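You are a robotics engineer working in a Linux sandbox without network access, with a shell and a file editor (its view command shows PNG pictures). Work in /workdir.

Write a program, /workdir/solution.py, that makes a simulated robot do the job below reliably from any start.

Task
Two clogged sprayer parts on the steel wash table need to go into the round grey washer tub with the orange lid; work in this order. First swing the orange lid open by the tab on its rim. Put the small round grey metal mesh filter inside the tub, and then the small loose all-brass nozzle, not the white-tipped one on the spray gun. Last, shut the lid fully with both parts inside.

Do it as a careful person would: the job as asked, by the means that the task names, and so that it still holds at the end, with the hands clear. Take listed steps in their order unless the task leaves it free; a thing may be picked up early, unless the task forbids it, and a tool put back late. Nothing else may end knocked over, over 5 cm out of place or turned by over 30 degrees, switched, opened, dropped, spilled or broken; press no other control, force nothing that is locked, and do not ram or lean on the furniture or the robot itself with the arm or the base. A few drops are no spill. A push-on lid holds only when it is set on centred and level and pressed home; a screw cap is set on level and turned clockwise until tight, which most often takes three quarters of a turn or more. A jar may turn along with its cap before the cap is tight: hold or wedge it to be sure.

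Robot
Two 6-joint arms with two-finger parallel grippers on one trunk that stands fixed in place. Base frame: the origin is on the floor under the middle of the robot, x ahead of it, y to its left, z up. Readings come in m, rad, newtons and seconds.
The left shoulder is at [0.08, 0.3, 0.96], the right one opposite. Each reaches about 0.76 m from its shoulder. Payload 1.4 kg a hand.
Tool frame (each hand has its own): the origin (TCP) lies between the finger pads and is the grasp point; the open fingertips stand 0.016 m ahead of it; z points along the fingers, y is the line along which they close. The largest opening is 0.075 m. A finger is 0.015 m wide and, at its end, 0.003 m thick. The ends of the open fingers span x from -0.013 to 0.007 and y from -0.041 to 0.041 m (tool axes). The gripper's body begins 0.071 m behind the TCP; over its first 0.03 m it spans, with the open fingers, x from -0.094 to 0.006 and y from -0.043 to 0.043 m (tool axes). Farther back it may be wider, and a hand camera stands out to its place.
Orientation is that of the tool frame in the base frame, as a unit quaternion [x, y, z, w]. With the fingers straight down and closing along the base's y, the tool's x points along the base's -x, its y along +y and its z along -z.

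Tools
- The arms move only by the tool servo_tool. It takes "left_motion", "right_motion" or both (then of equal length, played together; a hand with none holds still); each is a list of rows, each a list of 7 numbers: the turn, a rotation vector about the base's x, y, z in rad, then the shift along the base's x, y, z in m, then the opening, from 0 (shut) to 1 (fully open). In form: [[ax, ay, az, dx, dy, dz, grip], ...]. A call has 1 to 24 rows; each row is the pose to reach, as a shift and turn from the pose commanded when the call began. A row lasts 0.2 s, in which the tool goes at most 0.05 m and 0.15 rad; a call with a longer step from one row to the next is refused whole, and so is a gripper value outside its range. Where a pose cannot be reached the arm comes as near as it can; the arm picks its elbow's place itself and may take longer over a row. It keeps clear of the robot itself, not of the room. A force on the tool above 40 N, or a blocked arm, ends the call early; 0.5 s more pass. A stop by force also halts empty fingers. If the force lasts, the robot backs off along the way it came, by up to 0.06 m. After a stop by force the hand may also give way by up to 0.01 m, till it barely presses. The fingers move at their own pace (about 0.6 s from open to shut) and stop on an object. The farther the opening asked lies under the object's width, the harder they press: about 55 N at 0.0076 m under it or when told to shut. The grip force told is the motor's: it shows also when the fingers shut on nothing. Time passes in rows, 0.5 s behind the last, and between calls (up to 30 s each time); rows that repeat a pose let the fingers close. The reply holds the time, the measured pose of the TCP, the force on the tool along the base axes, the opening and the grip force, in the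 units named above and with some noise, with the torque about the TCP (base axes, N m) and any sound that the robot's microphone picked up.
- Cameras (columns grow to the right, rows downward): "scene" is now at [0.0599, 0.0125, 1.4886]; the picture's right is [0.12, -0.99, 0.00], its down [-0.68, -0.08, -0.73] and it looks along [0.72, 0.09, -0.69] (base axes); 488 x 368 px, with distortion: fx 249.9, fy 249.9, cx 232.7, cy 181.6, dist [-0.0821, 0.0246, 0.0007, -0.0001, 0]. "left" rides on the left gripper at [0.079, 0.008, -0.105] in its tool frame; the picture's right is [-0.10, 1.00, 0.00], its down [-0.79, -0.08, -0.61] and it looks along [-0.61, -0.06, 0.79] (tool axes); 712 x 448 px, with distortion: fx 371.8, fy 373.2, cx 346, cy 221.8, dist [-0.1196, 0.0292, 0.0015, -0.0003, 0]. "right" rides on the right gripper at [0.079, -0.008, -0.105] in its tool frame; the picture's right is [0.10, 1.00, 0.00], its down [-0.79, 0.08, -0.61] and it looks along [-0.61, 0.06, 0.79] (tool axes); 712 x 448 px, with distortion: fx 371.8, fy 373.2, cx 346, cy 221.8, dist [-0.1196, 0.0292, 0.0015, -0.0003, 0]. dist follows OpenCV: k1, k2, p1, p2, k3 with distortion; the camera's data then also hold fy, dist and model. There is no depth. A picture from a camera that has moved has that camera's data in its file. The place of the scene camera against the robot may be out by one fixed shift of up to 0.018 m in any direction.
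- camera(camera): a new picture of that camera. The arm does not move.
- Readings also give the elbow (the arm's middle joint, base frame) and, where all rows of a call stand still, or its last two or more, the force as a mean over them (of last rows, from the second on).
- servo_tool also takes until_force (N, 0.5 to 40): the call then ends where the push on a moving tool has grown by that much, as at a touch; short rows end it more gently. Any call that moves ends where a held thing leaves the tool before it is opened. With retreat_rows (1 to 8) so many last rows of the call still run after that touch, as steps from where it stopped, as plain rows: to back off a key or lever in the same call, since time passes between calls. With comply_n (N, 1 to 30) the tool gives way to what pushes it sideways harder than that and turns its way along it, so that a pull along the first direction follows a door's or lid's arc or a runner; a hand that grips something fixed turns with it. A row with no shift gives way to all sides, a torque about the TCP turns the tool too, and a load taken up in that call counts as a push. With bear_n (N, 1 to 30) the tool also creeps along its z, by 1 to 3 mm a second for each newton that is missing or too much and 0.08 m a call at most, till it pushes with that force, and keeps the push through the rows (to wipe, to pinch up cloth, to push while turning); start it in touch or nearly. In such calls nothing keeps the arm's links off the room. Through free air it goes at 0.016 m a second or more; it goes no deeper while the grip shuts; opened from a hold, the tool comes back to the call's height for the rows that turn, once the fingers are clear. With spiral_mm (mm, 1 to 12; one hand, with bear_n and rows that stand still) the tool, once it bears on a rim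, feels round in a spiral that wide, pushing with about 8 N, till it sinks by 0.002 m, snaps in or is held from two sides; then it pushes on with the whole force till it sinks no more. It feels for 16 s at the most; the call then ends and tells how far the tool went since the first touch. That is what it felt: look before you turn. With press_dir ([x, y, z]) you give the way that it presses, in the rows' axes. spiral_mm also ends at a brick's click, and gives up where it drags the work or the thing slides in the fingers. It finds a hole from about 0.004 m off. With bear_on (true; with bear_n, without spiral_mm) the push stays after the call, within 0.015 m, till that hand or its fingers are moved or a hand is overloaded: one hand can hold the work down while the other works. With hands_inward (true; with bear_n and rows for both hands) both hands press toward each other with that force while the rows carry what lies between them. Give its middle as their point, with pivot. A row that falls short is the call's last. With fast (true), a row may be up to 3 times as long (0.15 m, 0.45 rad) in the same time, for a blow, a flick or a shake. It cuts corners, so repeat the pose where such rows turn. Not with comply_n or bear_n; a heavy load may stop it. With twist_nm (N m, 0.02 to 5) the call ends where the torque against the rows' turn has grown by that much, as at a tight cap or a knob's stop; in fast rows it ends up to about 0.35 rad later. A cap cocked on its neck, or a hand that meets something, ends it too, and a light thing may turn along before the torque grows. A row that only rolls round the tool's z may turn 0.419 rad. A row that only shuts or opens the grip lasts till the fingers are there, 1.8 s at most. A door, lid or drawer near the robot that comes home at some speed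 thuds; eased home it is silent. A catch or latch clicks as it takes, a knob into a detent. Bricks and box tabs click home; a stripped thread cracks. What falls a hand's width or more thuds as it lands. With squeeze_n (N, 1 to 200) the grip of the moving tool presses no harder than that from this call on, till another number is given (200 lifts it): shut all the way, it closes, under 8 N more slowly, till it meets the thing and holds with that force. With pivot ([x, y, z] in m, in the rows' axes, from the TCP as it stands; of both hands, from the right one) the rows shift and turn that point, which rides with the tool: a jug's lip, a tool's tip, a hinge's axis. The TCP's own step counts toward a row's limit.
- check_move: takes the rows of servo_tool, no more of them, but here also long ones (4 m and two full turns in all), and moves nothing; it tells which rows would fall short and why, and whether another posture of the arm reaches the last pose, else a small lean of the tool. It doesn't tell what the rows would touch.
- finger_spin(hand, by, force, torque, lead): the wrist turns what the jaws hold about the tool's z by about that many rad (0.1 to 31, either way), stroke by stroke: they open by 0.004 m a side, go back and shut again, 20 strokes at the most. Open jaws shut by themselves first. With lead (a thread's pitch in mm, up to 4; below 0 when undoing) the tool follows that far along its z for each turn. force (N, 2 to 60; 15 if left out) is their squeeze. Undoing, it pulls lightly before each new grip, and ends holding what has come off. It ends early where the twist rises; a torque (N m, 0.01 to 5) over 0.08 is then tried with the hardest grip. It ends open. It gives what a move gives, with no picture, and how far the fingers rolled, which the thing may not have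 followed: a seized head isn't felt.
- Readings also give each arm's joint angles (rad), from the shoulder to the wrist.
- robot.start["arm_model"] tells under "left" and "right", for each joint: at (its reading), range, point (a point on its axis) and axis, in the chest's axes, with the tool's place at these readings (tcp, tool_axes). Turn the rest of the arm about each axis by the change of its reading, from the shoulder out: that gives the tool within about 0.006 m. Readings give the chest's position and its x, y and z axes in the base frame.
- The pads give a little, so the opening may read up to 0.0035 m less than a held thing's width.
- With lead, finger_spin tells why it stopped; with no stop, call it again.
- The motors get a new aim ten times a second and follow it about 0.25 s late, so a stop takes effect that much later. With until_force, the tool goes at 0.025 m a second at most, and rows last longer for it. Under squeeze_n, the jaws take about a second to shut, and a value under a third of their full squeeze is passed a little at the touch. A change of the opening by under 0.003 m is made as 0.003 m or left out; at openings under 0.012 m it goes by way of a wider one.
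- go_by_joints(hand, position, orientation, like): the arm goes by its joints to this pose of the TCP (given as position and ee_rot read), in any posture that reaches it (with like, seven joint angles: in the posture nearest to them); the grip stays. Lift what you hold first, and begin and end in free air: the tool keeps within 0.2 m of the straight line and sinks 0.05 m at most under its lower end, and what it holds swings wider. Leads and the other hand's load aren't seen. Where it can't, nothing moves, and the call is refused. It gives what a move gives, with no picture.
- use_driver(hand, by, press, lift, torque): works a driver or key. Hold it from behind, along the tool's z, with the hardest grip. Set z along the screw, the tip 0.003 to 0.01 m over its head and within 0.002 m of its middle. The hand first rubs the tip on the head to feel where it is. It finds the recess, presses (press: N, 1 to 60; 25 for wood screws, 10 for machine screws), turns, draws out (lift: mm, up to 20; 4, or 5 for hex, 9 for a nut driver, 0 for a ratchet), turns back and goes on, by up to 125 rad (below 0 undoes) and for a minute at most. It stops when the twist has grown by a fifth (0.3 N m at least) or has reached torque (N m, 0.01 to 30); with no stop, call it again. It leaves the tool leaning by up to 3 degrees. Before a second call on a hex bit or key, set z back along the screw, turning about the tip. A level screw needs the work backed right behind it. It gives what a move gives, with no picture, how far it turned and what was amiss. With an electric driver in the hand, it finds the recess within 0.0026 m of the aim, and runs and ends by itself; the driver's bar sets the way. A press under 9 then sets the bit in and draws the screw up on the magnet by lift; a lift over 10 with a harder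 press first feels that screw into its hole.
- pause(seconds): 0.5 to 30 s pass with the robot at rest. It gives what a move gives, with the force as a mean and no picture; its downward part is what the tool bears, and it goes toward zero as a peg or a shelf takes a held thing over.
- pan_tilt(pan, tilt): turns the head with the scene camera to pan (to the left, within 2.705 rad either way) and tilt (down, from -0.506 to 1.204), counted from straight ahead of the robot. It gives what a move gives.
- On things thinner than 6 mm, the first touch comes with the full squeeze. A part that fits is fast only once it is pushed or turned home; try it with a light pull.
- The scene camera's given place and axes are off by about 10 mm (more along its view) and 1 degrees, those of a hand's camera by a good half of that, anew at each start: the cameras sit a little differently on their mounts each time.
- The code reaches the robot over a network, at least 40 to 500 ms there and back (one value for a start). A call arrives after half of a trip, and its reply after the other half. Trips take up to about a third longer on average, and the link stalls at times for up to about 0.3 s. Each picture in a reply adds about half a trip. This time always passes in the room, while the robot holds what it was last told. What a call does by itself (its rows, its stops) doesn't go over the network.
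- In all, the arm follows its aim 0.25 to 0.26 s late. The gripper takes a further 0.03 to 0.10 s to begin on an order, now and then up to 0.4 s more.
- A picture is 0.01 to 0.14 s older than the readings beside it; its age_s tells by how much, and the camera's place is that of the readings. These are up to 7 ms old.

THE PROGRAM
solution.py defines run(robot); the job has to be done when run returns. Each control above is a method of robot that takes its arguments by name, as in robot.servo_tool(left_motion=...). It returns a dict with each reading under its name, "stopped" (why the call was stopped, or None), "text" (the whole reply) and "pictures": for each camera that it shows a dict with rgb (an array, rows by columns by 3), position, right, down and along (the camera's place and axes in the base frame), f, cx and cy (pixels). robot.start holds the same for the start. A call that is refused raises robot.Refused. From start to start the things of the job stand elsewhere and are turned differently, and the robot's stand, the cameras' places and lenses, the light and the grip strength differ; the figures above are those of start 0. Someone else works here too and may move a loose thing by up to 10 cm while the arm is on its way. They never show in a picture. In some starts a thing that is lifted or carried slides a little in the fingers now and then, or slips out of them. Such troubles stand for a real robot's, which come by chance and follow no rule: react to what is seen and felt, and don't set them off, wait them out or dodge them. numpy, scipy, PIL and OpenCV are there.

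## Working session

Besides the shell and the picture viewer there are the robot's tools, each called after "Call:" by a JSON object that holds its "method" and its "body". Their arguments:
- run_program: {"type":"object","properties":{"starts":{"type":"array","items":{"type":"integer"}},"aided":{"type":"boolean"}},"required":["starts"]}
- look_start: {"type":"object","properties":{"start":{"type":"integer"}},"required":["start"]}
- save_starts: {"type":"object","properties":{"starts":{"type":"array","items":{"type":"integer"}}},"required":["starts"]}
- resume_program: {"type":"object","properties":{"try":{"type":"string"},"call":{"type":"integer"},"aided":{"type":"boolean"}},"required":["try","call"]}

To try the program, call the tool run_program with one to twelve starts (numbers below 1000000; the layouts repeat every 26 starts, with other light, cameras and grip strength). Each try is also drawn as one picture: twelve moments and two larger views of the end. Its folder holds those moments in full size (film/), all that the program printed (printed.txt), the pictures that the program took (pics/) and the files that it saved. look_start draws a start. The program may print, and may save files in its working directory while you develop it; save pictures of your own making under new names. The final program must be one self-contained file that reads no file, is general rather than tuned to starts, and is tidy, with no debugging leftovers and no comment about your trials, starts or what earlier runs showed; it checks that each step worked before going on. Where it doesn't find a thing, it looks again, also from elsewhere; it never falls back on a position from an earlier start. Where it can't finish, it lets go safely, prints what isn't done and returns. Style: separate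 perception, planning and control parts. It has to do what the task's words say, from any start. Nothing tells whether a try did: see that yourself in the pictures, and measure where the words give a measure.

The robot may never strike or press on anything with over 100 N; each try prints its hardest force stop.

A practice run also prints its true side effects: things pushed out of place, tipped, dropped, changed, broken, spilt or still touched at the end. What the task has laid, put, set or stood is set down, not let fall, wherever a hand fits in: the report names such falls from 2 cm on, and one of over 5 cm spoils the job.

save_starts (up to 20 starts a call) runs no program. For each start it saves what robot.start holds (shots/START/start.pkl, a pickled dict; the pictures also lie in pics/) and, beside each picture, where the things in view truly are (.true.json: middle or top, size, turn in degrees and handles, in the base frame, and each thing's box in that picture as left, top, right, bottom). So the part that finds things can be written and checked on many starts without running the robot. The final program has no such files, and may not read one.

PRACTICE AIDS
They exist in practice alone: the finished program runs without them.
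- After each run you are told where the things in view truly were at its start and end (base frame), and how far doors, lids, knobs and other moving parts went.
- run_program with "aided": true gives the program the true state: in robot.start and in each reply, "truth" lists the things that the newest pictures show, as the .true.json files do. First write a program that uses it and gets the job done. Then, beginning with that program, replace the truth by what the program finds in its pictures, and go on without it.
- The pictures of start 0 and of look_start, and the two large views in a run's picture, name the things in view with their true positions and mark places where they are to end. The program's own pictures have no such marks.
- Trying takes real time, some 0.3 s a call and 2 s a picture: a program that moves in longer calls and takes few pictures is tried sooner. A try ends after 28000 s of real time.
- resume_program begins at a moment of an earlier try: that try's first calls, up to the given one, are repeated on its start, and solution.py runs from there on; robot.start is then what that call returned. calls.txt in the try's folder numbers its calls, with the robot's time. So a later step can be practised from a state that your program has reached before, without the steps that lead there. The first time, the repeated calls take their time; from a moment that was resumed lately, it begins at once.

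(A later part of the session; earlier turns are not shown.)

View /workdir/pics/m.png

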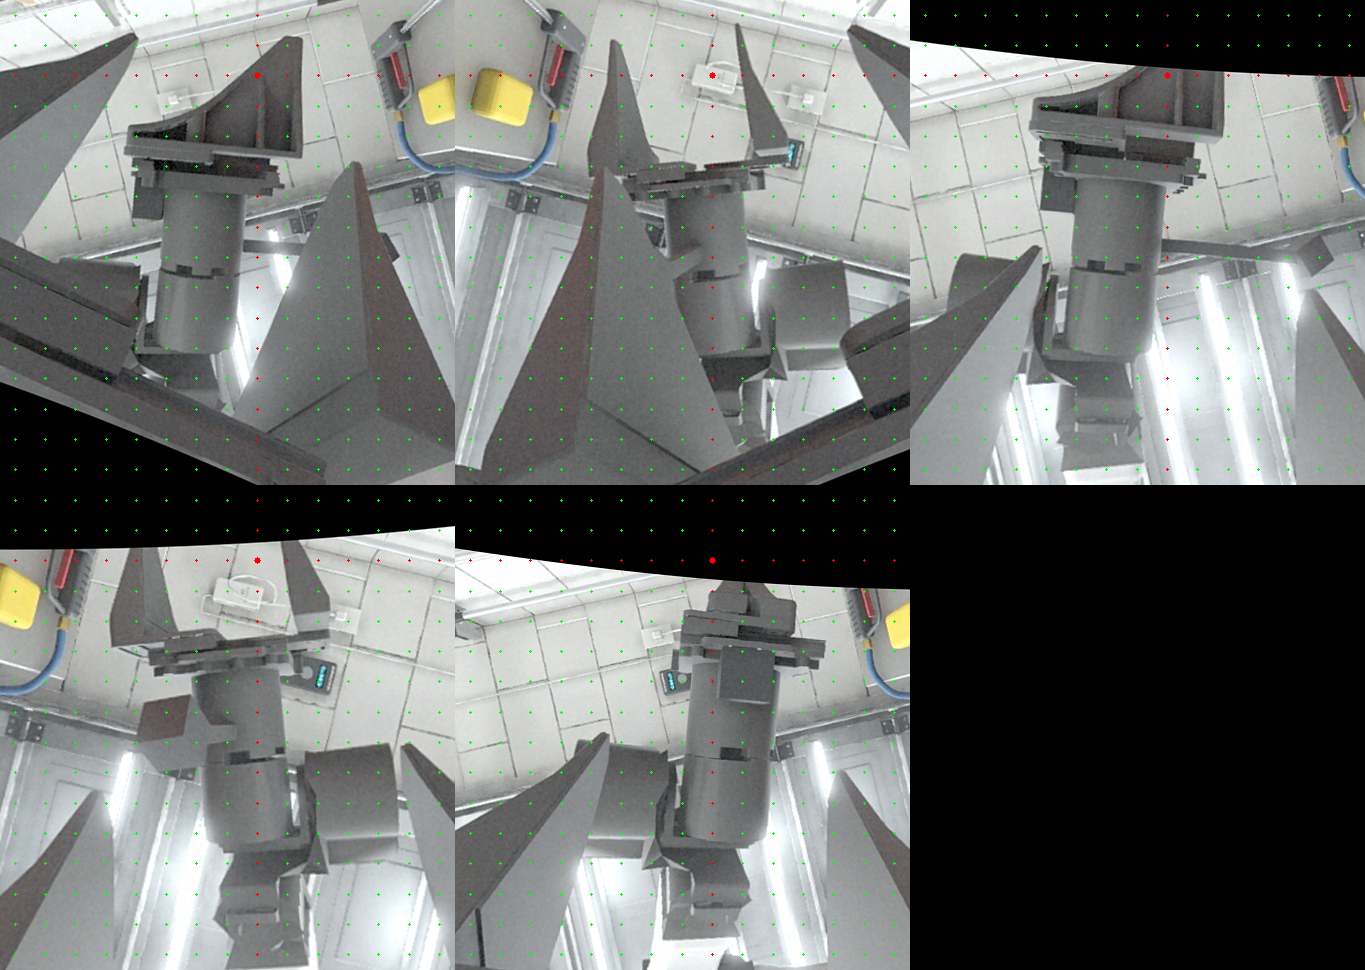

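```bash
cd /workdir; ls; ls dev runs; cat dev/kin.py; cat dev/explib.py
```

```text
dev
pics
runs
sheet.py
shots
solution.py
start0
summ.py
zoom.py
dev:
chk.py
exp1.py
exp2.py
exp3.py
exp4.py
exp5.py
explib.py
fit0.py
grid.py
kin.py
mont.py
rep3.py
rep4.py
t_kin.py

runs:
002_start1
004_start0
005_start0
006_start0
007_start0
007_start26
007_start52
008_start0
009_start0
010_start0
import math
import numpy as np
import cv2
from scipy.spatial.transform import Rotation

UP = np.array([0.0, 0.0, 1.0])


def unit(v):
    v = np.asarray(v, float)
    return v / np.linalg.norm(v, axis=-1, keepdims=True)


def turn(rotvec):
    return Rotation.from_rotvec(rotvec).as_matrix()


def rotvec_of(matrix):
    return Rotation.from_matrix(matrix).as_rotvec()


def wrap(angle):
    return (angle + np.pi) % (2 * np.pi) - np.pi


class Arm:
    """Forward and inverse kinematics of one arm, from the robot's own arm model."""

    JOINTS = [0, 1, 3, 4, 5, 6]

    def __init__(self, start, side):
        model = start["arm_model"][side]
        chest = np.array(start["chest position"], float)
        axes = np.array(start["chest axes"], float).T
        self.side = side
        self.at = np.array(model["at"], float)[self.JOINTS]
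        self.limits = np.array(model["range"], float)[self.JOINTS]
        self.points = np.array(model["point"], float)[self.JOINTS] @ axes.T + chest
        self.axes = unit(np.array(model["axis"], float)[self.JOINTS] @ axes.T)
        self.tcp = axes @ np.array(model["tcp"], float) + chest
        self.tool = Rotation.from_matrix(axes @ np.array(model["tool_axes"], float).T).as_matrix()
        roll_axis = self.axes[5]
        self.wrist = self.points[5] + roll_axis * ((self.points[4] - self.points[5]) @ roll_axis)
        self.wrist_in_tool = self.tool.T @ (self.wrist - self.tcp)
        radial = np.cross(self.axes[1], UP)
        self.heading = math.atan2(radial[1], radial[0])
        flat = [complex((p - self.points[0]) @ radial, p[2]) for p in (*self.points[1:4], self.wrist)]
        self.shoulder_flat = flat[0]
        self.links = np.diff(flat)
        self.signs = np.sign([self.axes[0][2], 1, 1, 1,
                              np.cross(self.axes[4], self.tool[:, 2]) @ self.axes[1],
                              roll_axis @ self.tool[:, 2]])
        self.swing_at = math.asin(self.tool[:, 2] @ self.axes[1])
        self.pitch_at = np.angle(complex(self.tool[:, 2] @ radial, self.tool[2, 2]))
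        self.roll_at = math.atan2(self.tool[:, 0] @ self.axes[1], self.tool[:, 1] @ self.axes[1])

    def frames(self, q):
        """Turn and shift of every link against its place in the model, for joint rows q."""
        q = np.atleast_2d(q)
        rot = np.broadcast_to(np.eye(3), (len(q), 3, 3))
        shift = np.zeros((len(q), 3))
        out = []
        for j in range(6):
            step = turn(np.outer(q[:, j] - self.at[j], self.axes[j]))
            shift = shift + np.einsum("nij,nj->ni", rot, self.points[j] - step @ self.points[j])
            rot = rot @ step
            out.append((rot, shift))
        return out

    def forward(self, q):
        rot, shift = self.frames(q)[5]
        pos, rot = rot @ self.tcp + shift, rot @ self.tool
        return (pos[0], rot[0]) if np.ndim(q) == 1 else (pos, rot)

    def inverse(self, pos, rot):
        """Joint rows for tool poses, and how far (rad) each stays from a limit; below 0 is out of reach."""
        single = np.ndim(pos) == 1 and np.ndim(rot) == 2
        rot = np.reshape(rot, (-1, 3, 3))
        wrist = np.reshape(pos, (-1, 3)) + rot @ self.wrist_in_tool
        rot = np.broadcast_to(rot, (len(wrist), 3, 3))
        rel = wrist - self.points[0]
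        heading = np.arctan2(rel[:, 1], rel[:, 0])
        radial = np.stack([np.cos(heading), np.sin(heading), 0 * heading], 1)
        across = np.cross(UP, radial)
        side = np.einsum("ni,nij->nj", across, rot)
        swing = np.arcsin(np.clip(side[:, 2], -1, 1))
        pitch = np.arctan2(rot[:, 2, 2], np.einsum("ni,ni->n", rot[:, :, 2], radial))
        tip = wrap(pitch - self.pitch_at)
        span = (np.hypot(rel[:, 0], rel[:, 1]) + 1j * wrist[:, 2]
                - self.links[2] * np.exp(1j * tip) - self.shoulder_flat)
        a, b = np.abs(self.links[:2])
        cosine = (np.abs(span) ** 2 - a * a - b * b) / (2 * a * b)
        bend = np.arccos(np.clip(cosine, -1, 1))
        upper = np.angle(span) + np.arctan2(b * np.sin(bend), a + b * np.cos(bend))
        d_upper = wrap(upper - np.angle(self.links[0]))
        d_fore = wrap(upper - bend - np.angle(self.links[1]))
        roll = np.arctan2(side[:, 0], side[:, 1])
        q = self.at + self.signs * np.stack([
            wrap(heading - self.heading), -d_upper, d_upper - d_fore, d_fore - tip,
            swing - self.swing_at, wrap(roll - self.roll_at)], 1)
        slack = np.minimum(q - self.limits[:, 0], self.limits[:, 1] - q).min(1)
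        slack = np.where(cosine > 1, np.minimum(slack, 1 - cosine), slack)
        return (q[0], slack[0]) if single else (q, slack)

    def jacobian(self, q):
        """Tool speed (shift, then turn) for each joint's speed."""
        frames = self.frames(q)
        tcp = self.forward(q)[0]
        columns = []
        for (rot, shift), point, axis in zip(frames, self.points, self.axes):
            axis = rot[0] @ axis
            columns.append(np.r_[np.cross(axis, tcp - rot[0] @ point - shift[0]), axis])
        return np.array(columns).T

import pickle


def tool_frame(z, y):
    z = unit(z)
    y = unit(np.asarray(y, float) - z * (z @ y))
    return np.stack([np.cross(y, z), y, z], 1)


class Rig:
    def __init__(self, robot):
        self.robot = robot
        self.state = robot.start
        self.log = []
        self.cmd = {s: self.pose(s) for s in ("left", "right")}
        self.grip = {s: min(1.0, self.state[s + "_width"] / 0.075) for s in ("left", "right")}

    def pose(self, s):
        return np.array(self.state[s + "_position"], float), Rotation.from_quat(self.state[s + "_ee_rot"]).as_matrix()

    def call(self, name, tag="", **kw):
        r = getattr(self.robot, name)(**kw)
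        if "left_position" in r:
            self.state = r
        self.log.append(dict(name=name, tag=tag, kw=kw, reply=r, cmd={s: (p.copy(), R.copy()) for s, (p, R) in self.cmd.items()}, pose={s: self.pose(s) for s in self.cmd}))
        return r

    def show(self, s, tag=""):
        p, R = self.pose(s)
        c, C = self.cmd[s]
        print(tag, s, "t", self.state["clock"], "p", p.round(4), "err mm", ((p - c) * 1000).round(1), "deg", np.degrees(rotvec_of(R @ C.T)).round(1),
              "F", self.state[s + "_wrist_force"], "T", self.state[s + "_torque"], "w", self.state[s + "_width"], self.state[s + "_grip_force"], "stop", self.state.get("stopped"))

    def joints(self, s, p, R):
        self.call("go_by_joints", hand=s, position=[float(v) for v in p], orientation=[float(v) for v in Rotation.from_matrix(R).as_quat()])
        self.cmd[s] = (np.array(p, float), R.copy())
        self.show(s, "joints")

    def path(self, s, poses, grip=None, step=0.03, astep=0.12, tag="", **kw):
        if grip is not None:
            self.grip[s] = grip
        pts = []
        p0, R0 = self.cmd[s]
        for p, R in poses:
            p = np.array(p, float)
            rv = rotvec_of(R @ R0.T)
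            n = max(1, int(math.ceil(max(np.linalg.norm(p - p0) / step, np.linalg.norm(rv) / astep))))
            pts += [(p0 + (p - p0) * k / n, turn(rv * k / n) @ R0) for k in range(1, n + 1)]
            p0, R0 = p, R
        for i in range(0, len(pts), 24):
            c, C = self.cmd[s]
            rows = [[*map(float, rotvec_of(R @ C.T)), *map(float, p - c), float(self.grip[s])] for p, R in pts[i:i + 24]]
            self.cmd[s] = pts[i:i + 24][-1]
            r = self.call("servo_tool", tag=tag, **{s + "_motion": rows}, **kw)
            self.show(s, tag)
            if r["stopped"]:
                pass
                self.cmd[s] = self.pose(s)
                return r
        return r

    def pic(self, cam, tag=""):
        return self.call("camera", tag=tag, camera=cam)

    def save(self):
        pickle.dump(self.log, open("log.pkl", "wb"))


def mount(state, s):
    pic = state["pictures"][s]
    p, R = np.array(state[s + "_position"], float), Rotation.from_quat(state[s + "_ee_rot"]).as_matrix()
    C = np.stack([pic["right"], pic["down"], pic["along"]], 1)
    return R.T @ (pic["position"] - p), Rotation.from_matrix(R.T @ C).as_matrix()


def look_pose(arm, mnt, eye, target, up=0.0):
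    along = unit(np.array(target, float) - eye)
    best = None
    for roll in np.radians(np.arange(0, 360, 10)):
        C = tool_frame(along, [0.01, 0.02, 1]) @ turn([0, 0, roll]) @ turn([-up, 0, 0])
        R = C @ mnt[1].T
        p = eye - R @ mnt[0]
        q, sl = arm.inverse(p, R)
        if best is None or sl > best[0]:
            best = (sl, p, R, q)
    return best


def jpath(g, arm, p, R, **kw):
    s = arm.side
    q0, _ = arm.inverse(*g.cmd[s])
    q1, sl = arm.inverse(np.array(p, float), R)
    assert sl > 0, sl
    n = int(np.abs(q1 - q0).max() / 0.09) + 2
    P, Rs = arm.forward(np.linspace(q0, q1, n)[1:])
    return g.path(s, list(zip(P, Rs)), step=0.048, astep=0.145, **kw)


def truth(r, name):
    t = r.get("truth")
    t = t["things"] if isinstance(t, dict) else t
    for x in t or []:
        if x["name"] == name:
            return x


K = np.array([80, 80, 80, 10, 10, 10.0])


def qread(g, arm):
    return np.array(g.state[arm.side + "_joint angles"])[arm.JOINTS]


def loaded(arm, q, F, tip=0.0):
    p, R = arm.forward(q)
    return arm.forward(q + arm.jacobian(q).T @ np.r_[F, np.cross(R[:, 2] * tip, F)] / K)


def spring(g, arm):
    q = qread(g, arm); qc, _ = arm.inverse(*g.cmd[arm.side])
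    w = np.linalg.solve(arm.jacobian(q).T, K * (qc - q))
    print("      dq", (qc - q).round(3), "spring wrench", w.round(1), [l for l in g.state["text"].split("\n") if not l.startswith(("left", "right", "chest", "head", "clock", "stops"))])
```

```bash
cd /workdir; cat dev/exp5.py; cat dev/fit0.py; cat dev/mont.py; cat summ.py; cat shots/0/pics/000_scene.true.json | head -c 5000
```

```text
def run(robot):
    g = Rig(robot)
    g.show = lambda *a: None
    A = {s: Arm(robot.start, s) for s in ("left", "right")}
    def now(tag="", r=None):
        extra = [l[:90] for l in g.state["text"].split("\n") if not l.startswith(("left", "right", "chest", "head", "clock", "stops"))]
        r = r or g.pic("scene"); t = truth(r, "pad washer lid"); b = truth(r, "pad washer")
        print(tag, "lid", t and t["now"], t and t["pivot"], b and (b["tilt"], b["yaw"]), g.state["right_position"], g.state["right_wrist_force"][2], extra)
        P = np.array(t["pivot"]); a = np.array(t["axis"]); u = unit(np.cross(a, UP) * -1)
        return t["now"], P, u
    ang, P, u = now("start", robot.start)
    s = "right"
    try:
        p, R = g.cmd[s]
        g.path(s, [(p + [0, 0, 0.05], R), (p + [0.05, 0, 0.15], turn([0, -0.9, 0]) @ R)])
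        for k, over in enumerate((0.02, 0.04, 0.06, 0.08, 0.10)):
            z = -u * math.cos(0.2) - UP * math.sin(0.2)
            R = tool_frame(z, UP)
            if A[s].inverse(P + 0.25 * u, R)[1] < A[s].inverse(P + 0.25 * u, tool_frame(z, -UP))[1]:
                R = tool_frame(z, -UP)
            touch = P + 0.254 * u + UP * 0.036
            low = touch - UP * 0.04
            if k == 0:
                g.joints(s, low + 0.07 * u + UP * 0.02, R)
            g.path(s, [(low, R)], step=0.02, grip=1.0)
            g.pic(s)
            g.path(s, [(touch + UP * over - u * over * 0.15, R)], step=0.15, fast=True, tag="flick")
            ang, P, u = now("flick %.2f" % over)
            g.pic(s)
            if ang > 2:
                break
            g.path(s, [(low, R)], step=0.01)
            ang, P, u = now("back")
        if ang > 2:
            g.path(s, [(g.cmd[s][0] - UP * 0.02, R), (g.cmd[s][0] + 0.06 * u - UP * 0.02, R)], step=0.02)
            ang, P, u = now("free")
            g.call("pause", seconds=3); ang, P, u = now("free")
            t = math.radians(20)
            z = -u * math.sin(t) - UP * math.cos(t)
            R = tool_frame(z, [0, 1, 0])
            f = math.radians(ang)
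            tip = P + 0.241 * (u * math.cos(f) + UP * math.sin(f)) + UP * 0.03
            jpath(g, A[s], tip - 0.016 * z + 0.05 * u + UP * 0.02, turn([0, -0.4, 0]) @ R, grip=0.0)
            g.path(s, [(tip - 0.016 * z, turn([0, -0.3, 0]) @ R)])
            g.path(s, [(P + 0.241 * u + UP * 0.008 - 0.016 * z, R)], step=0.01)
            now("down"); g.pic(s)
            q = qread(g, A[s])
            for f in range(2, 30, 3):
                g.path(s, [loaded(A[s], q, -f * UP, 0.016)], step=0.02)
                now("press %d" % f)
            g.path(s, [(P + 0.241 * u + UP * 0.04 - 0.016 * z, R)], step=0.03)
            now("end")
    finally:
        g.save()
from kin import *
import pickle
from scipy.optimize import least_squares
from scipy.ndimage import map_coordinates
from mont import montage
def project(pic,pts,R,p):
    c=(pts-p)@R; x=c[:,0]/c[:,2]; y=c[:,1]/c[:,2]; k1,k2,p1,p2,k3=pic['dist']; r=x*x+y*y; f=1+k1*r+k2*r*r
    return np.stack([pic['f']*(x*f+2*p1*x*y+p2*(r+2*x*x))+pic['cx'],pic['fy']*(y*f+p1*(r+2*y*y)+2*p2*x*y)+pic['cy']],1)
def orange(rgb):
    a=rgb.astype(np.float32); r,g,b=a[...,0],a[...,1],a[...,2]
    return (r-b)/(r+40)
def outline(Rr,w,L):
    a0=math.asin(w/Rr); t=np.linspace(a0+.05,2*np.pi-a0-.05,100)
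    P=[np.stack([Rr*np.cos(t),Rr*np.sin(t)],1)]; N=[np.stack([np.cos(t),np.sin(t)],1)]
    s=np.linspace(Rr+0.003,L-0.003,10)
    for sg in(1,-1):
        P.append(np.stack([s,0*s+sg*w],1)); N.append(np.tile([0,sg],(10,1)))
    s=np.linspace(-w+.003,w-.003,14); P.append(np.stack([0*s+L,s],1)); N.append(np.tile([1,0],(14,1)))
    return np.vstack(P),np.vstack(N)
log=pickle.load(open('../runs/004_start0/log.pkl','rb'))
pics=[(e,c,p) for e in log if e['name']=='camera' for c,p in e['reply']['pictures'].items() if c!='scene'][3:]
C=np.array([0.575,-0.028,0.917]); u=unit([0.449-0.691,-0.033+0.024,0]); F=np.stack([u,np.cross(UP,u),UP],1)
def cam(pic,x):
    R=np.stack([pic['right'],pic['down'],pic['along']],1); return turn(x[:3])@R, pic['position']+x[3:6]
def pts(dim,p):
    P,N=outline(*dim[:3]); P3=np.c_[P,0*P[:,0]]@F.T+C; N3=np.c_[N,0*N[:,0]]@F.T
    vis=np.einsum('ij,ij->i',p-P3,N3)>0
    P3=P3+np.outer(np.where(vis,-1,1)*dim[3]/2,UP)
    return P3,N3
dim=np.array([0.108,0.02,0.137,0.012]); X=np.zeros((len(pics),6))
for it,rad in enumerate([40,30,20,10,6,4,3,3]):
    obs=[]
    for i,(e,c,pic) in enumerate(pics):
        O=orange(pic['rgb']); R,p=cam(pic,X[i]); P3,N3=pts(dim,p)
        uv=project(pic,P3,R,p); t=unit(project(pic,P3+1e-4*np.cross(UP,N3),R,p)-uv); n=np.c_[t[:,1],-t[:,0]]
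        n*=np.sign(np.einsum('ij,ij->i',n,project(pic,P3+1e-4*N3,R,p)-uv))[:,None]
        s=np.arange(-rad,rad+.1,.5); S=uv[:,None]+n[:,None]*s[None,:,None]
        v=map_coordinates(O,[S[...,1],S[...,0]],order=1,cval=np.nan); d=np.nan_to_num(v[:,:-4]-v[:,4:]); k=d.argmax(1); ok=d.max(1)>0.2
        obs.append((ok,uv+n*s[k+2][:,None],n))
    def res(z):
        d=z[:4] if it>2 else dim; out=[(z[:4]-dim)*300]
        for i,(e,c,pic) in enumerate(pics):
            x=z[4+6*i:10+6*i]; R,p=cam(pic,x); ok,m,n=obs[i]
            out+= [np.einsum('ij,ij->i',project(pic,pts(d,cam(pic,X[i])[1])[0],R,p)-m,n)[ok],x[:3]/0.07,x[3:]/0.01]
        return np.concatenate(out)
    r=least_squares(res,np.r_[dim,X.ravel()],loss='cauchy',f_scale=max(1,rad/4)); dim=r.x[:4]; X=r.x[4:].reshape(-1,6); print(dim.round(4),np.median(np.abs(r.fun)))
ims=[]
for i,(e,c,pic) in enumerate(pics):
    R,p=cam(pic,X[i]); tp,tR=e['pose'][c]
    tcp=p+turn(X[i,:3])@(tp-pic['position'])
    print(c,'rot(tool axes)',np.degrees(tR.T@X[i,:3]).round(1),'base',np.degrees(X[i,:3]).round(1),'cam',(X[i,3:]*1000).round(1),'tcp',((tcp-tp)*1000).round(1))
    im=pic['rgb'][:,:,::-1].copy()
    for q in project(pic,pts(dim,p)[0],R,p): cv2.circle(im,tuple(np.round(q).astype(int)),1,(0,255,0),-1)
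    ims.append(im)
montage(ims[:6],3,0.66)
import sys,cv2,numpy as np
def montage(ims,cols,scale=1.0,out='/workdir/pics/m.png'):
    h=max(i.shape[0] for i in ims); w=max(i.shape[1] for i in ims)
    ims=[cv2.copyMakeBorder(i,0,h-i.shape[0],0,w-i.shape[1],cv2.BORDER_CONSTANT) for i in ims]
    while len(ims)%cols: ims.append(ims[0]*0)
    m=np.vstack([np.hstack(ims[i:i+cols]) for i in range(0,len(ims),cols)])
    if scale!=1: m=cv2.resize(m,None,fx=scale,fy=scale,interpolation=cv2.INTER_AREA if scale<1 else cv2.INTER_CUBIC)
    cv2.imwrite(out,m)
if __name__=='__main__':
    cols=int(sys.argv[1]); scale=float(sys.argv[2]); ims=[]
    for f in sys.argv[3:]:
        i=cv2.imread(f); cv2.putText(i,f.split('/')[-1][:-4],(5,20),0,0.6,(0,255,255),2); ims.append(i)
    montage(ims,cols,scale)
import json,glob,pickle
for s in range(26):
    T={}
    for c in ['scene','left','right']:
        try: 
            for t in json.load(open(f'shots/{s}/pics/000_{c}.true.json'))['things']: T[t['name']]=t
        except Exception as e: print(e)
    d=pickle.load(open(f'shots/{s}/start.pkl','rb'))
    print('==',s,d['head pan, tilt'],d['left_position'],d['right_position'])
    for n in sorted(T):
        t=T[n]
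        if n in('pad washer lid','pad washer crank'): print('  ',n,t['centre'],t['handles'],t['axis'],t['pivot'],t['now'])
        elif 'trigger' in n: pass
        else: print('  ',n,t['centre'],t.get('size'),t.get('yaw'),t.get('tilt'),t.get('foot_top_z'))
{"time_s": 0.0, "things": [{"name": "pad washer lid", "centre": [0.57, -0.028, 0.917], "handles": [[0.449, -0.033, 0.917]], "moves": "turns", "axis": [-0.04, 1.0, 0.0], "pivot": [0.691, -0.024, 0.914], "now": -0.0, "shut_open": [0.0, 95.0], "box": [226, 180, 300, 246]}, {"name": "foam cannon mesh filter", "centre": [0.555, -0.209, 0.808], "size": [0.032, 0.031, 0.016], "yaw": 47.0, "tilt": 0, "foot_top_z": [0.8, 0.816]}, {"name": "pad washer", "centre": [0.577, -0.028, 0.855], "size": [0.234, 0.239, 0.11], "yaw": -88.0, "tilt": 0, "foot_top_z": [0.8, 0.91], "box": [225, 215, 295, 261]}, {"name": "air blow gun", "centre": [0.6, 0.302, 0.812], "size": [0.024, 0.165, 0.22], "yaw": 61.0, "tilt": 90, "foot_top_z": [0.8, 0.824], "handles": [[0.51, 0.31, 0.812]], "box": [149, 190, 191, 241]}, {"name": "air blow gun trigger", "centre": [0.562, 0.295, 0.812], "handles": [[0.563, 0.309, 0.812]], "moves": "turns", "axis": [0.0, 0.0, 1.0], "pivot": [0.56, 0.261, 0.812], "now": -0.0, "shut_open": [0.0, 18.0]}, {"name": "wash sponge", "centre": [0.5, -0.48, 0.817], "corners": [[0.472, -0.433, 0.821], [0.472, -0.527, 0.821], [0.528, -0.527, 0.821], [0.528, -0.433, 0.821]], "top_z": 0.835, "box": [392, 247, 424, 272]}, {"name": "forty degree nozzle", "centre": [0.64, -0.285, 0.816], "size": [0.028, 0.027, 0.03], "yaw": 90.0, "tilt": 90, "foot_top_z": [0.802, 0.83], "box": [327, 214, 338, 223]}, {"name": "pad washer crank", "centre": [0.576, -0.065, 0.945], "handles": [[0.577, -0.096, 0.965]], "moves": "turns", "axis": [0.0, 0.0, 1.0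], "pivot": [0.575, -0.028, 0.923], "now": -0.0, "shut_open": [0.0, 360.0], "box": [258, 190, 293, 209]}, {"name": "spray gun trigger", "centre": [0.584, -0.618, 0.816], "handles": [[0.571, -0.617, 0.816]], "moves": "turns", "axis": [0.0, 0.0, 1.0], "pivot": [0.619, -0.62, 0.816], "now": -0.0, "shut_open": [0.0, 18.0], "box": [430, 237, 440, 251]}, {"name": "spray gun", "centre": [0.577, -0.495, 0.816], "size": [0.032, 0.165, 0.39], "yaw": 86.0, "tilt": 90, "foot_top_z": [0.8, 0.832], "handles": [[0.57, -0.67, 0.816]], "box": [336, 214, 455, 263]}]}
```

View /workdir/start0/pics/000_scene.png

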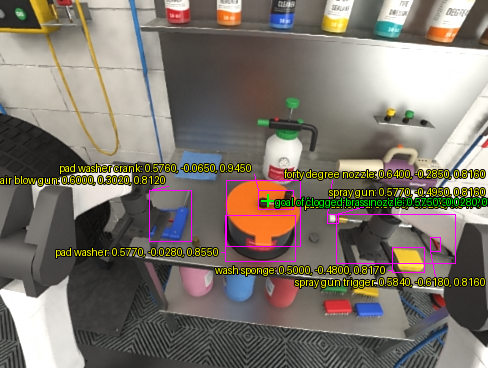

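```bash
cd /workdir; cat > dev/lay.py <<'E'
import json,pickle,numpy as np,math
def layout(s):
    T={}
    for c in ['scene','left','right']:
        try:
            for t in json.load(open(f'/workdir/shots/{s}/pics/000_{c}.true.json'))['things']: T[t['name']]=t
        except Exception as e: pass
    return T
def start(s): return pickle.load(open(f'/workdir/shots/{s}/start.pkl','rb'))
if __name__=='__main__':
    for s in range(26):
        T=layout(s); l=T['pad washer lid']; h=np.array(l['handles'][0]); p=np.array(l['pivot']); u=(h-p)[:2]/np.linalg.norm((h-p)[:2]); c=p[:2]+0.116*u
        g=lambda n: np.round(T[n]['centre'][:2],2).tolist() if n in T else None
        print(s,'c',c.round(3),'tab %4.0f'%math.degrees(math.atan2(u[1],u[0])),'filt',g('foam cannon mesh filter'),'noz',g('clogged brass nozzle'),'foamer',[g(n) for n in T if 'foamer' in n][:1],'white',g('forty degree nozzle'),'blow',g('air blow gun'))
E
python3 dev/lay.py; ls runs/008_start0 runs/008_start0/pics runs/008_start0/film
```

```text
0 c [ 0.575 -0.028] tab -178 filt [0.56, -0.21] noz None foamer [] white [0.64, -0.28] blow [0.6, 0.3]
1 c [0.523 0.067] tab   15 filt [0.44, -0.12] noz [0.47, 0.26] foamer [] white [0.59, -0.18] blow [0.55, 0.4]
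2 c [0.512 0.054] tab   -3 filt [0.42, -0.15] noz [0.45, 0.21] foamer [] white [0.59, -0.18] blow [0.55, 0.4]
3 c [ 0.561 -0.017] tab  100 filt [0.44, -0.26] noz [0.46, 0.17] foamer [] white [0.64, -0.24] blow [0.6, 0.35]
4 c [ 0.534 -0.078] tab    1 filt [0.34, -0.37] noz [0.49, 0.18] foamer [[0.76, -0.1]] white [0.54, -0.28] blow [0.5, 0.3]
5 c [0.484 0.021] tab   93 filt [0.39, -0.27] noz [0.44, 0.26] foamer [] white [0.59, -0.18] blow [0.55, 0.4]
6 c [0.523 0.021] tab -151 filt [0.4, -0.18] noz [0.43, 0.29] foamer [] white [0.59, -0.18] blow [0.55, 0.4]
7 c [0.534 0.03 ] tab  -92 filt [0.43, -0.21] noz [0.39, 0.23] foamer [] white [0.59, -0.24] blow [0.55, 0.35]
8 c [0.493 0.161] tab   -1 filt [0.48, -0.09] noz [0.52, 0.34] foamer [] white [0.59, -0.14] blow [0.55, 0.45]
9 c [ 0.608 -0.003] tab  -78 filt [0.45, -0.24] noz [0.6, 0.26] foamer [] white [0.64, -0.18] blow [0.6, 0.4]
10 c [0.585 0.041] tab   80 filt [0.4, -0.28] noz [0.49, 0.22] foamer [] white [0.59, -0.18] blow [0.55, 0.4]
11 c [ 0.579 -0.033] tab   80 filt [0.41, -0.17] noz [0.47, 0.15] foamer [] white [0.59, -0.24] blow [0.55, 0.35]
12 c [ 0.544 -0.021] tab    0 filt [0.45, -0.23] noz None foamer [] white [0.64, -0.18] blow [0.6, 0.4]
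13 c [ 0.549 -0.007] tab  -90 filt [0.37, -0.13] noz [0.34, 0.23] foamer [[0.76, -0.05]] white [0.54, -0.24] blow [0.5, 0.35]
14 c [0.592 0.005] tab   94 filt [0.45, -0.16] noz [0.47, 0.16] foamer [] white [0.64, -0.18] blow [0.6, 0.4]
15 c [ 0.557 -0.046] tab -172 filt [0.41, -0.28] noz [0.42, 0.17] foamer [] white [0.59, -0.24] blow [0.55, 0.35]
16 c [0.481 0.018] tab -106 filt [0.42, -0.17] noz [0.46, 0.21] foamer [[0.76, -0.05]] white [0.54, -0.24] blow [0.5, 0.35]
17 c [ 0.601 -0.067] tab -168 filt [0.46, -0.31] noz None foamer [] white [0.64, -0.24] blow [0.6, 0.35]
18 c [ 0.518 -0.075] tab  180 filt [0.5, -0.27] noz [0.47, 0.09] foamer [] white [0.59, -0.28] blow [0.55, 0.3]
19 c [0.581 0.038] tab   -1 filt None noz None foamer [] white [0.64, -0.18] blow [0.6, 0.4]
20 c [0.539 0.011] tab  176 filt [0.46, -0.19] noz [0.41, 0.21] foamer [] white [0.59, -0.24] blow [0.55, 0.35]
21 c [ 0.536 -0.004] tab   96 filt [0.39, -0.24] noz None foamer [] white [0.59, -0.24] blow [0.55, 0.35]
22 c [0.53  0.036] tab   99 filt [0.34, -0.16] noz [0.5, 0.22] foamer [] white [0.54, -0.18] blow [0.5, 0.4]
23 c [ 0.572 -0.049] tab  -97 filt [0.44, -0.32] noz [0.55, 0.22] foamer [] white [0.64, -0.24] blow [0.6, 0.35]
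24 c [0.549 0.094] tab   79 filt [0.39, -0.18] noz [0.56, 0.3] foamer [] white [0.59, -0.14] blow [0.55, 0.45]
25 c [ 0.54  -0.026] tab  176 filt None noz [0.37, 0.15] foamer [[0.76, -0.1]] white [0.54, -0.28] blow [0.5, 0.3]
runs/008_start0:
calls.txt
film
film.png
log.pkl
pics
printed.txt
solution.py

runs/008_start0/film:
00_0s.png
01_11s.png
02_16s.png
03_27s.png
04_38s.png
05_43s.png
06_55s.png
07_61s.png
08_72s.png
09_83s.png
10_89s.png
11_98s.png

runs/008_start0/pics:
000_left.json
000_left.png
000_right.json
000_right.png
000_scene.json
000_scene.png
```

```bash
cd /workdir; ls runs/*/pics | head -120; cat runs/007_start26/printed.txt | tail -30 | cut -c1-250
```

```text
runs/002_start1/pics:
000_left.json
000_left.png
000_right.json
000_right.png
000_scene.json
000_scene.png

runs/004_start0/pics:
000_left.json
000_left.png
000_right.json
000_right.png
000_scene.json
000_scene.png
006_left.json
006_left.png
007_scene.json
007_scene.png
009_left.json
009_left.png
010_scene.json
010_scene.png
014_left.json
014_left.png
015_right.json
015_right.png
019_left.json
019_left.png
022_left.json
022_left.png
024_left.json
024_left.png
028_right.json
028_right.png
031_right.json
031_right.png
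033_right.json
033_right.png

runs/005_start0/pics:
000_left.json
000_left.png
000_right.json
000_right.png
000_scene.json
000_scene.png
006_left.json
006_left.png
009_left.json
009_left.png
013_right.json
013_right.png
015_right.json
015_right.png
019_right.json
019_right.png
021_scene.json
021_scene.png
023_scene.json
023_scene.png
025_scene.json
025_scene.png
027_scene.json
027_scene.png
029_scene.json
029_scene.png
031_scene.json
031_scene.png
033_scene.json
033_scene.png
035_scene.json
035_scene.png
037_scene.json
037_scene.png
039_scene.json
039_scene.png
040_right.json
040_right.png
043_scene.json
043_scene.png
045_scene.json
045_scene.png
047_left.json
047_left.png
051_left.json
051_left.png
060_scene.json
060_scene.png
062_scene.json
062_scene.png
064_scene.json
064_scene.png
069_scene.json
069_scene.png
071_scene.json
071_scene.png
073_scene.json
073_scene.png
078_scene.json
078_scene.png
080_scene.json
080_scene.png
082_scene.json
082_scene.png

runs/006_start0/pics:
000_left.json
000_left.png
000_right.json
000_right.png
000_scene.json
000_scene.png
006_left.json
006_left.png
010_left.json
010_left.png
014_left.json
014_left.png
015_scene.json
      left at [0.5019, 0.0611, 0.8283] [3.2, -0.9, 1.4]
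   lid 7.6 [0.691, -0.024, 0.914] 0
 left t 43.7 p [0.5284 0.0604 0.9159] err mm [ 56.3 -33.5  38.3] deg [-10.5  -5.8   1.6] F [4.0, 2.2, -1.5] T [0.16, 0.0, 0.07] w 0.0 38.5 stop None
 left t 47.2 p [0.5348 0.2994 1.192 ] err mm [ 84.8 -50.6  92. ] deg [ -5.9  -1.5 -23.6] F [0.4, -0.6, -3.6] T [-0.02, -0.06, 0.04] w 0.0 38.5 stop None
   lid 6.4 [0.705, -0.044, 0.914] 0
arc18 right t 49.7 p [ 0.4638 -0.0375  0.9561] err mm [  0.4  -5.  -36.8] deg [ 3.2  5.2 -4.2] F [7.6, 0.6, -6.1] T [1.18, 0.38, -0.54] w 0.0438 48.5 stop None
      dq [ 0.036 -0.049 -0.039  0.012  0.06  -0.096] spring wrench [-1.5  6.6 12.8 -2.3  0.7 -0.2] []
   lid 7.9 [0.705, -0.044, 0.914] 0
arc30 right t 52.1 p [ 0.4725 -0.0389  0.9932] err mm [-12.3  -7.2 -45.3] deg [ 1.1  7.7 -2.8] F [3.0, -0.2, -2.5] T [1.3, 0.5, -0.41] w 0.0442 50.9 stop None
      dq [ 0.019 -0.038 -0.047 -0.059  0.052 -0.106] spring wrench [ 3.9  6.7 12.  -2.   1.4 -0.2] []
   lid 16.9 [0.705, -0.044, 0.914] 0
arc42 right t 54.4 p [ 0.498  -0.0379  1.0275] err mm [-17.2  -7.4 -51.2] deg [-2.1  8.8 -0.2] F [-5.7, -5.0, -3.9] T [0.94, 0.47, -0.06] w 0.0448 53.2 stop None
      dq [ 0.007 -0.025 -0.048 -0.106  0.04  -0.069] spring wrench [ 7.8  7.5 10.6 -1.6  1.7 -0.7] []
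   lid 26.2 [0.715, -0.036, 0.914] 0
arc54 right t 56.8 p [ 0.5304 -0.0337  1.0586] err mm [-22.8  -4.6 -53.1] deg [-4.5  9.8  1.4] F [-10.0, -6.4, -4.9] T [0.43, 0.58, -0.03] w 0.0448 53.9 stop None
      dq [-0.007 -0.004 -0.052 -0.151  0.031 -0.041] spring wrench [16.  10.8 10.2 -1.6  2.6 -1.4] []
   lid 35.4 [0.727, -0.029, 0.914] 0
arc66 right t 59.1 p [ 0.5772 -0.0247  1.0968] err mm [-20.1   2.8 -39.2] deg [-5.4  7.4  2.3] F [-13.7, -6.2, -2.6] T [-0.05, 0.74, 0.21] w 0.0451 54.9 stop None
      dq [-0.019  0.019 -0.054 -0.124  0.018  0.003] spring wrench [26.  15.7 12.3 -1.4  4.3 -2.5] []
   lid 48.1 [0.742, -0.026, 0.914] 0
arc78 right t 61.5 p [ 0.6355 -0.0154  1.133 ] err mm [-10.   10.3 -17.7] deg [-2.3  3.5  2.8] F [-6.3, -3.5, 1.0] T [-0.07, 0.59, 0.7] w 0.0448 53.0 stop None
      dq [-0.014  0.018 -0.034 -0.057  0.036 -0.   ] spring wrench [21.3 12.3  8.5 -0.7  2.5 -2.1] []
   lid 63.6 [0.747, -0.028, 0.914] 0
arc90 right t 64.0 p [ 0.6905 -0.0196  1.1519] err mm [-5.2  4.2 -3.1] deg [0.8 1.  1.6] F [-3.5, -0.7, 0.4] T [0.3, 0.39, 0.53] w 0.0442 50.1 stop None
      dq [-0.002  0.027 -0.042 -0.009  0.021 -0.028] spring wrench [37.4 22.  13.5 -0.7  2.9 -3.6] []
   lid 77.5 [0.746, -0.029, 0.914] 0
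arc102 right t 66.4 p [ 0.707  -0.0221  1.1545] err mm [-3.8  1.2  0.3] deg [1.6 0.7 1. ] F [-14.7, -9.9, -1.2] T [0.43, 0.39, 0.8] w 0.0442 51.1 stop None
      dq [-0.001  0.028 -0.037 -0.003  0.009 -0.036] spring wrench [40.2 23.  13.3 -0.5  2.3 -3.8] []
   lid 82.2 [0.744, -0.03, 0.914] 0
..........................................................................................................................................................................................................................................................
```

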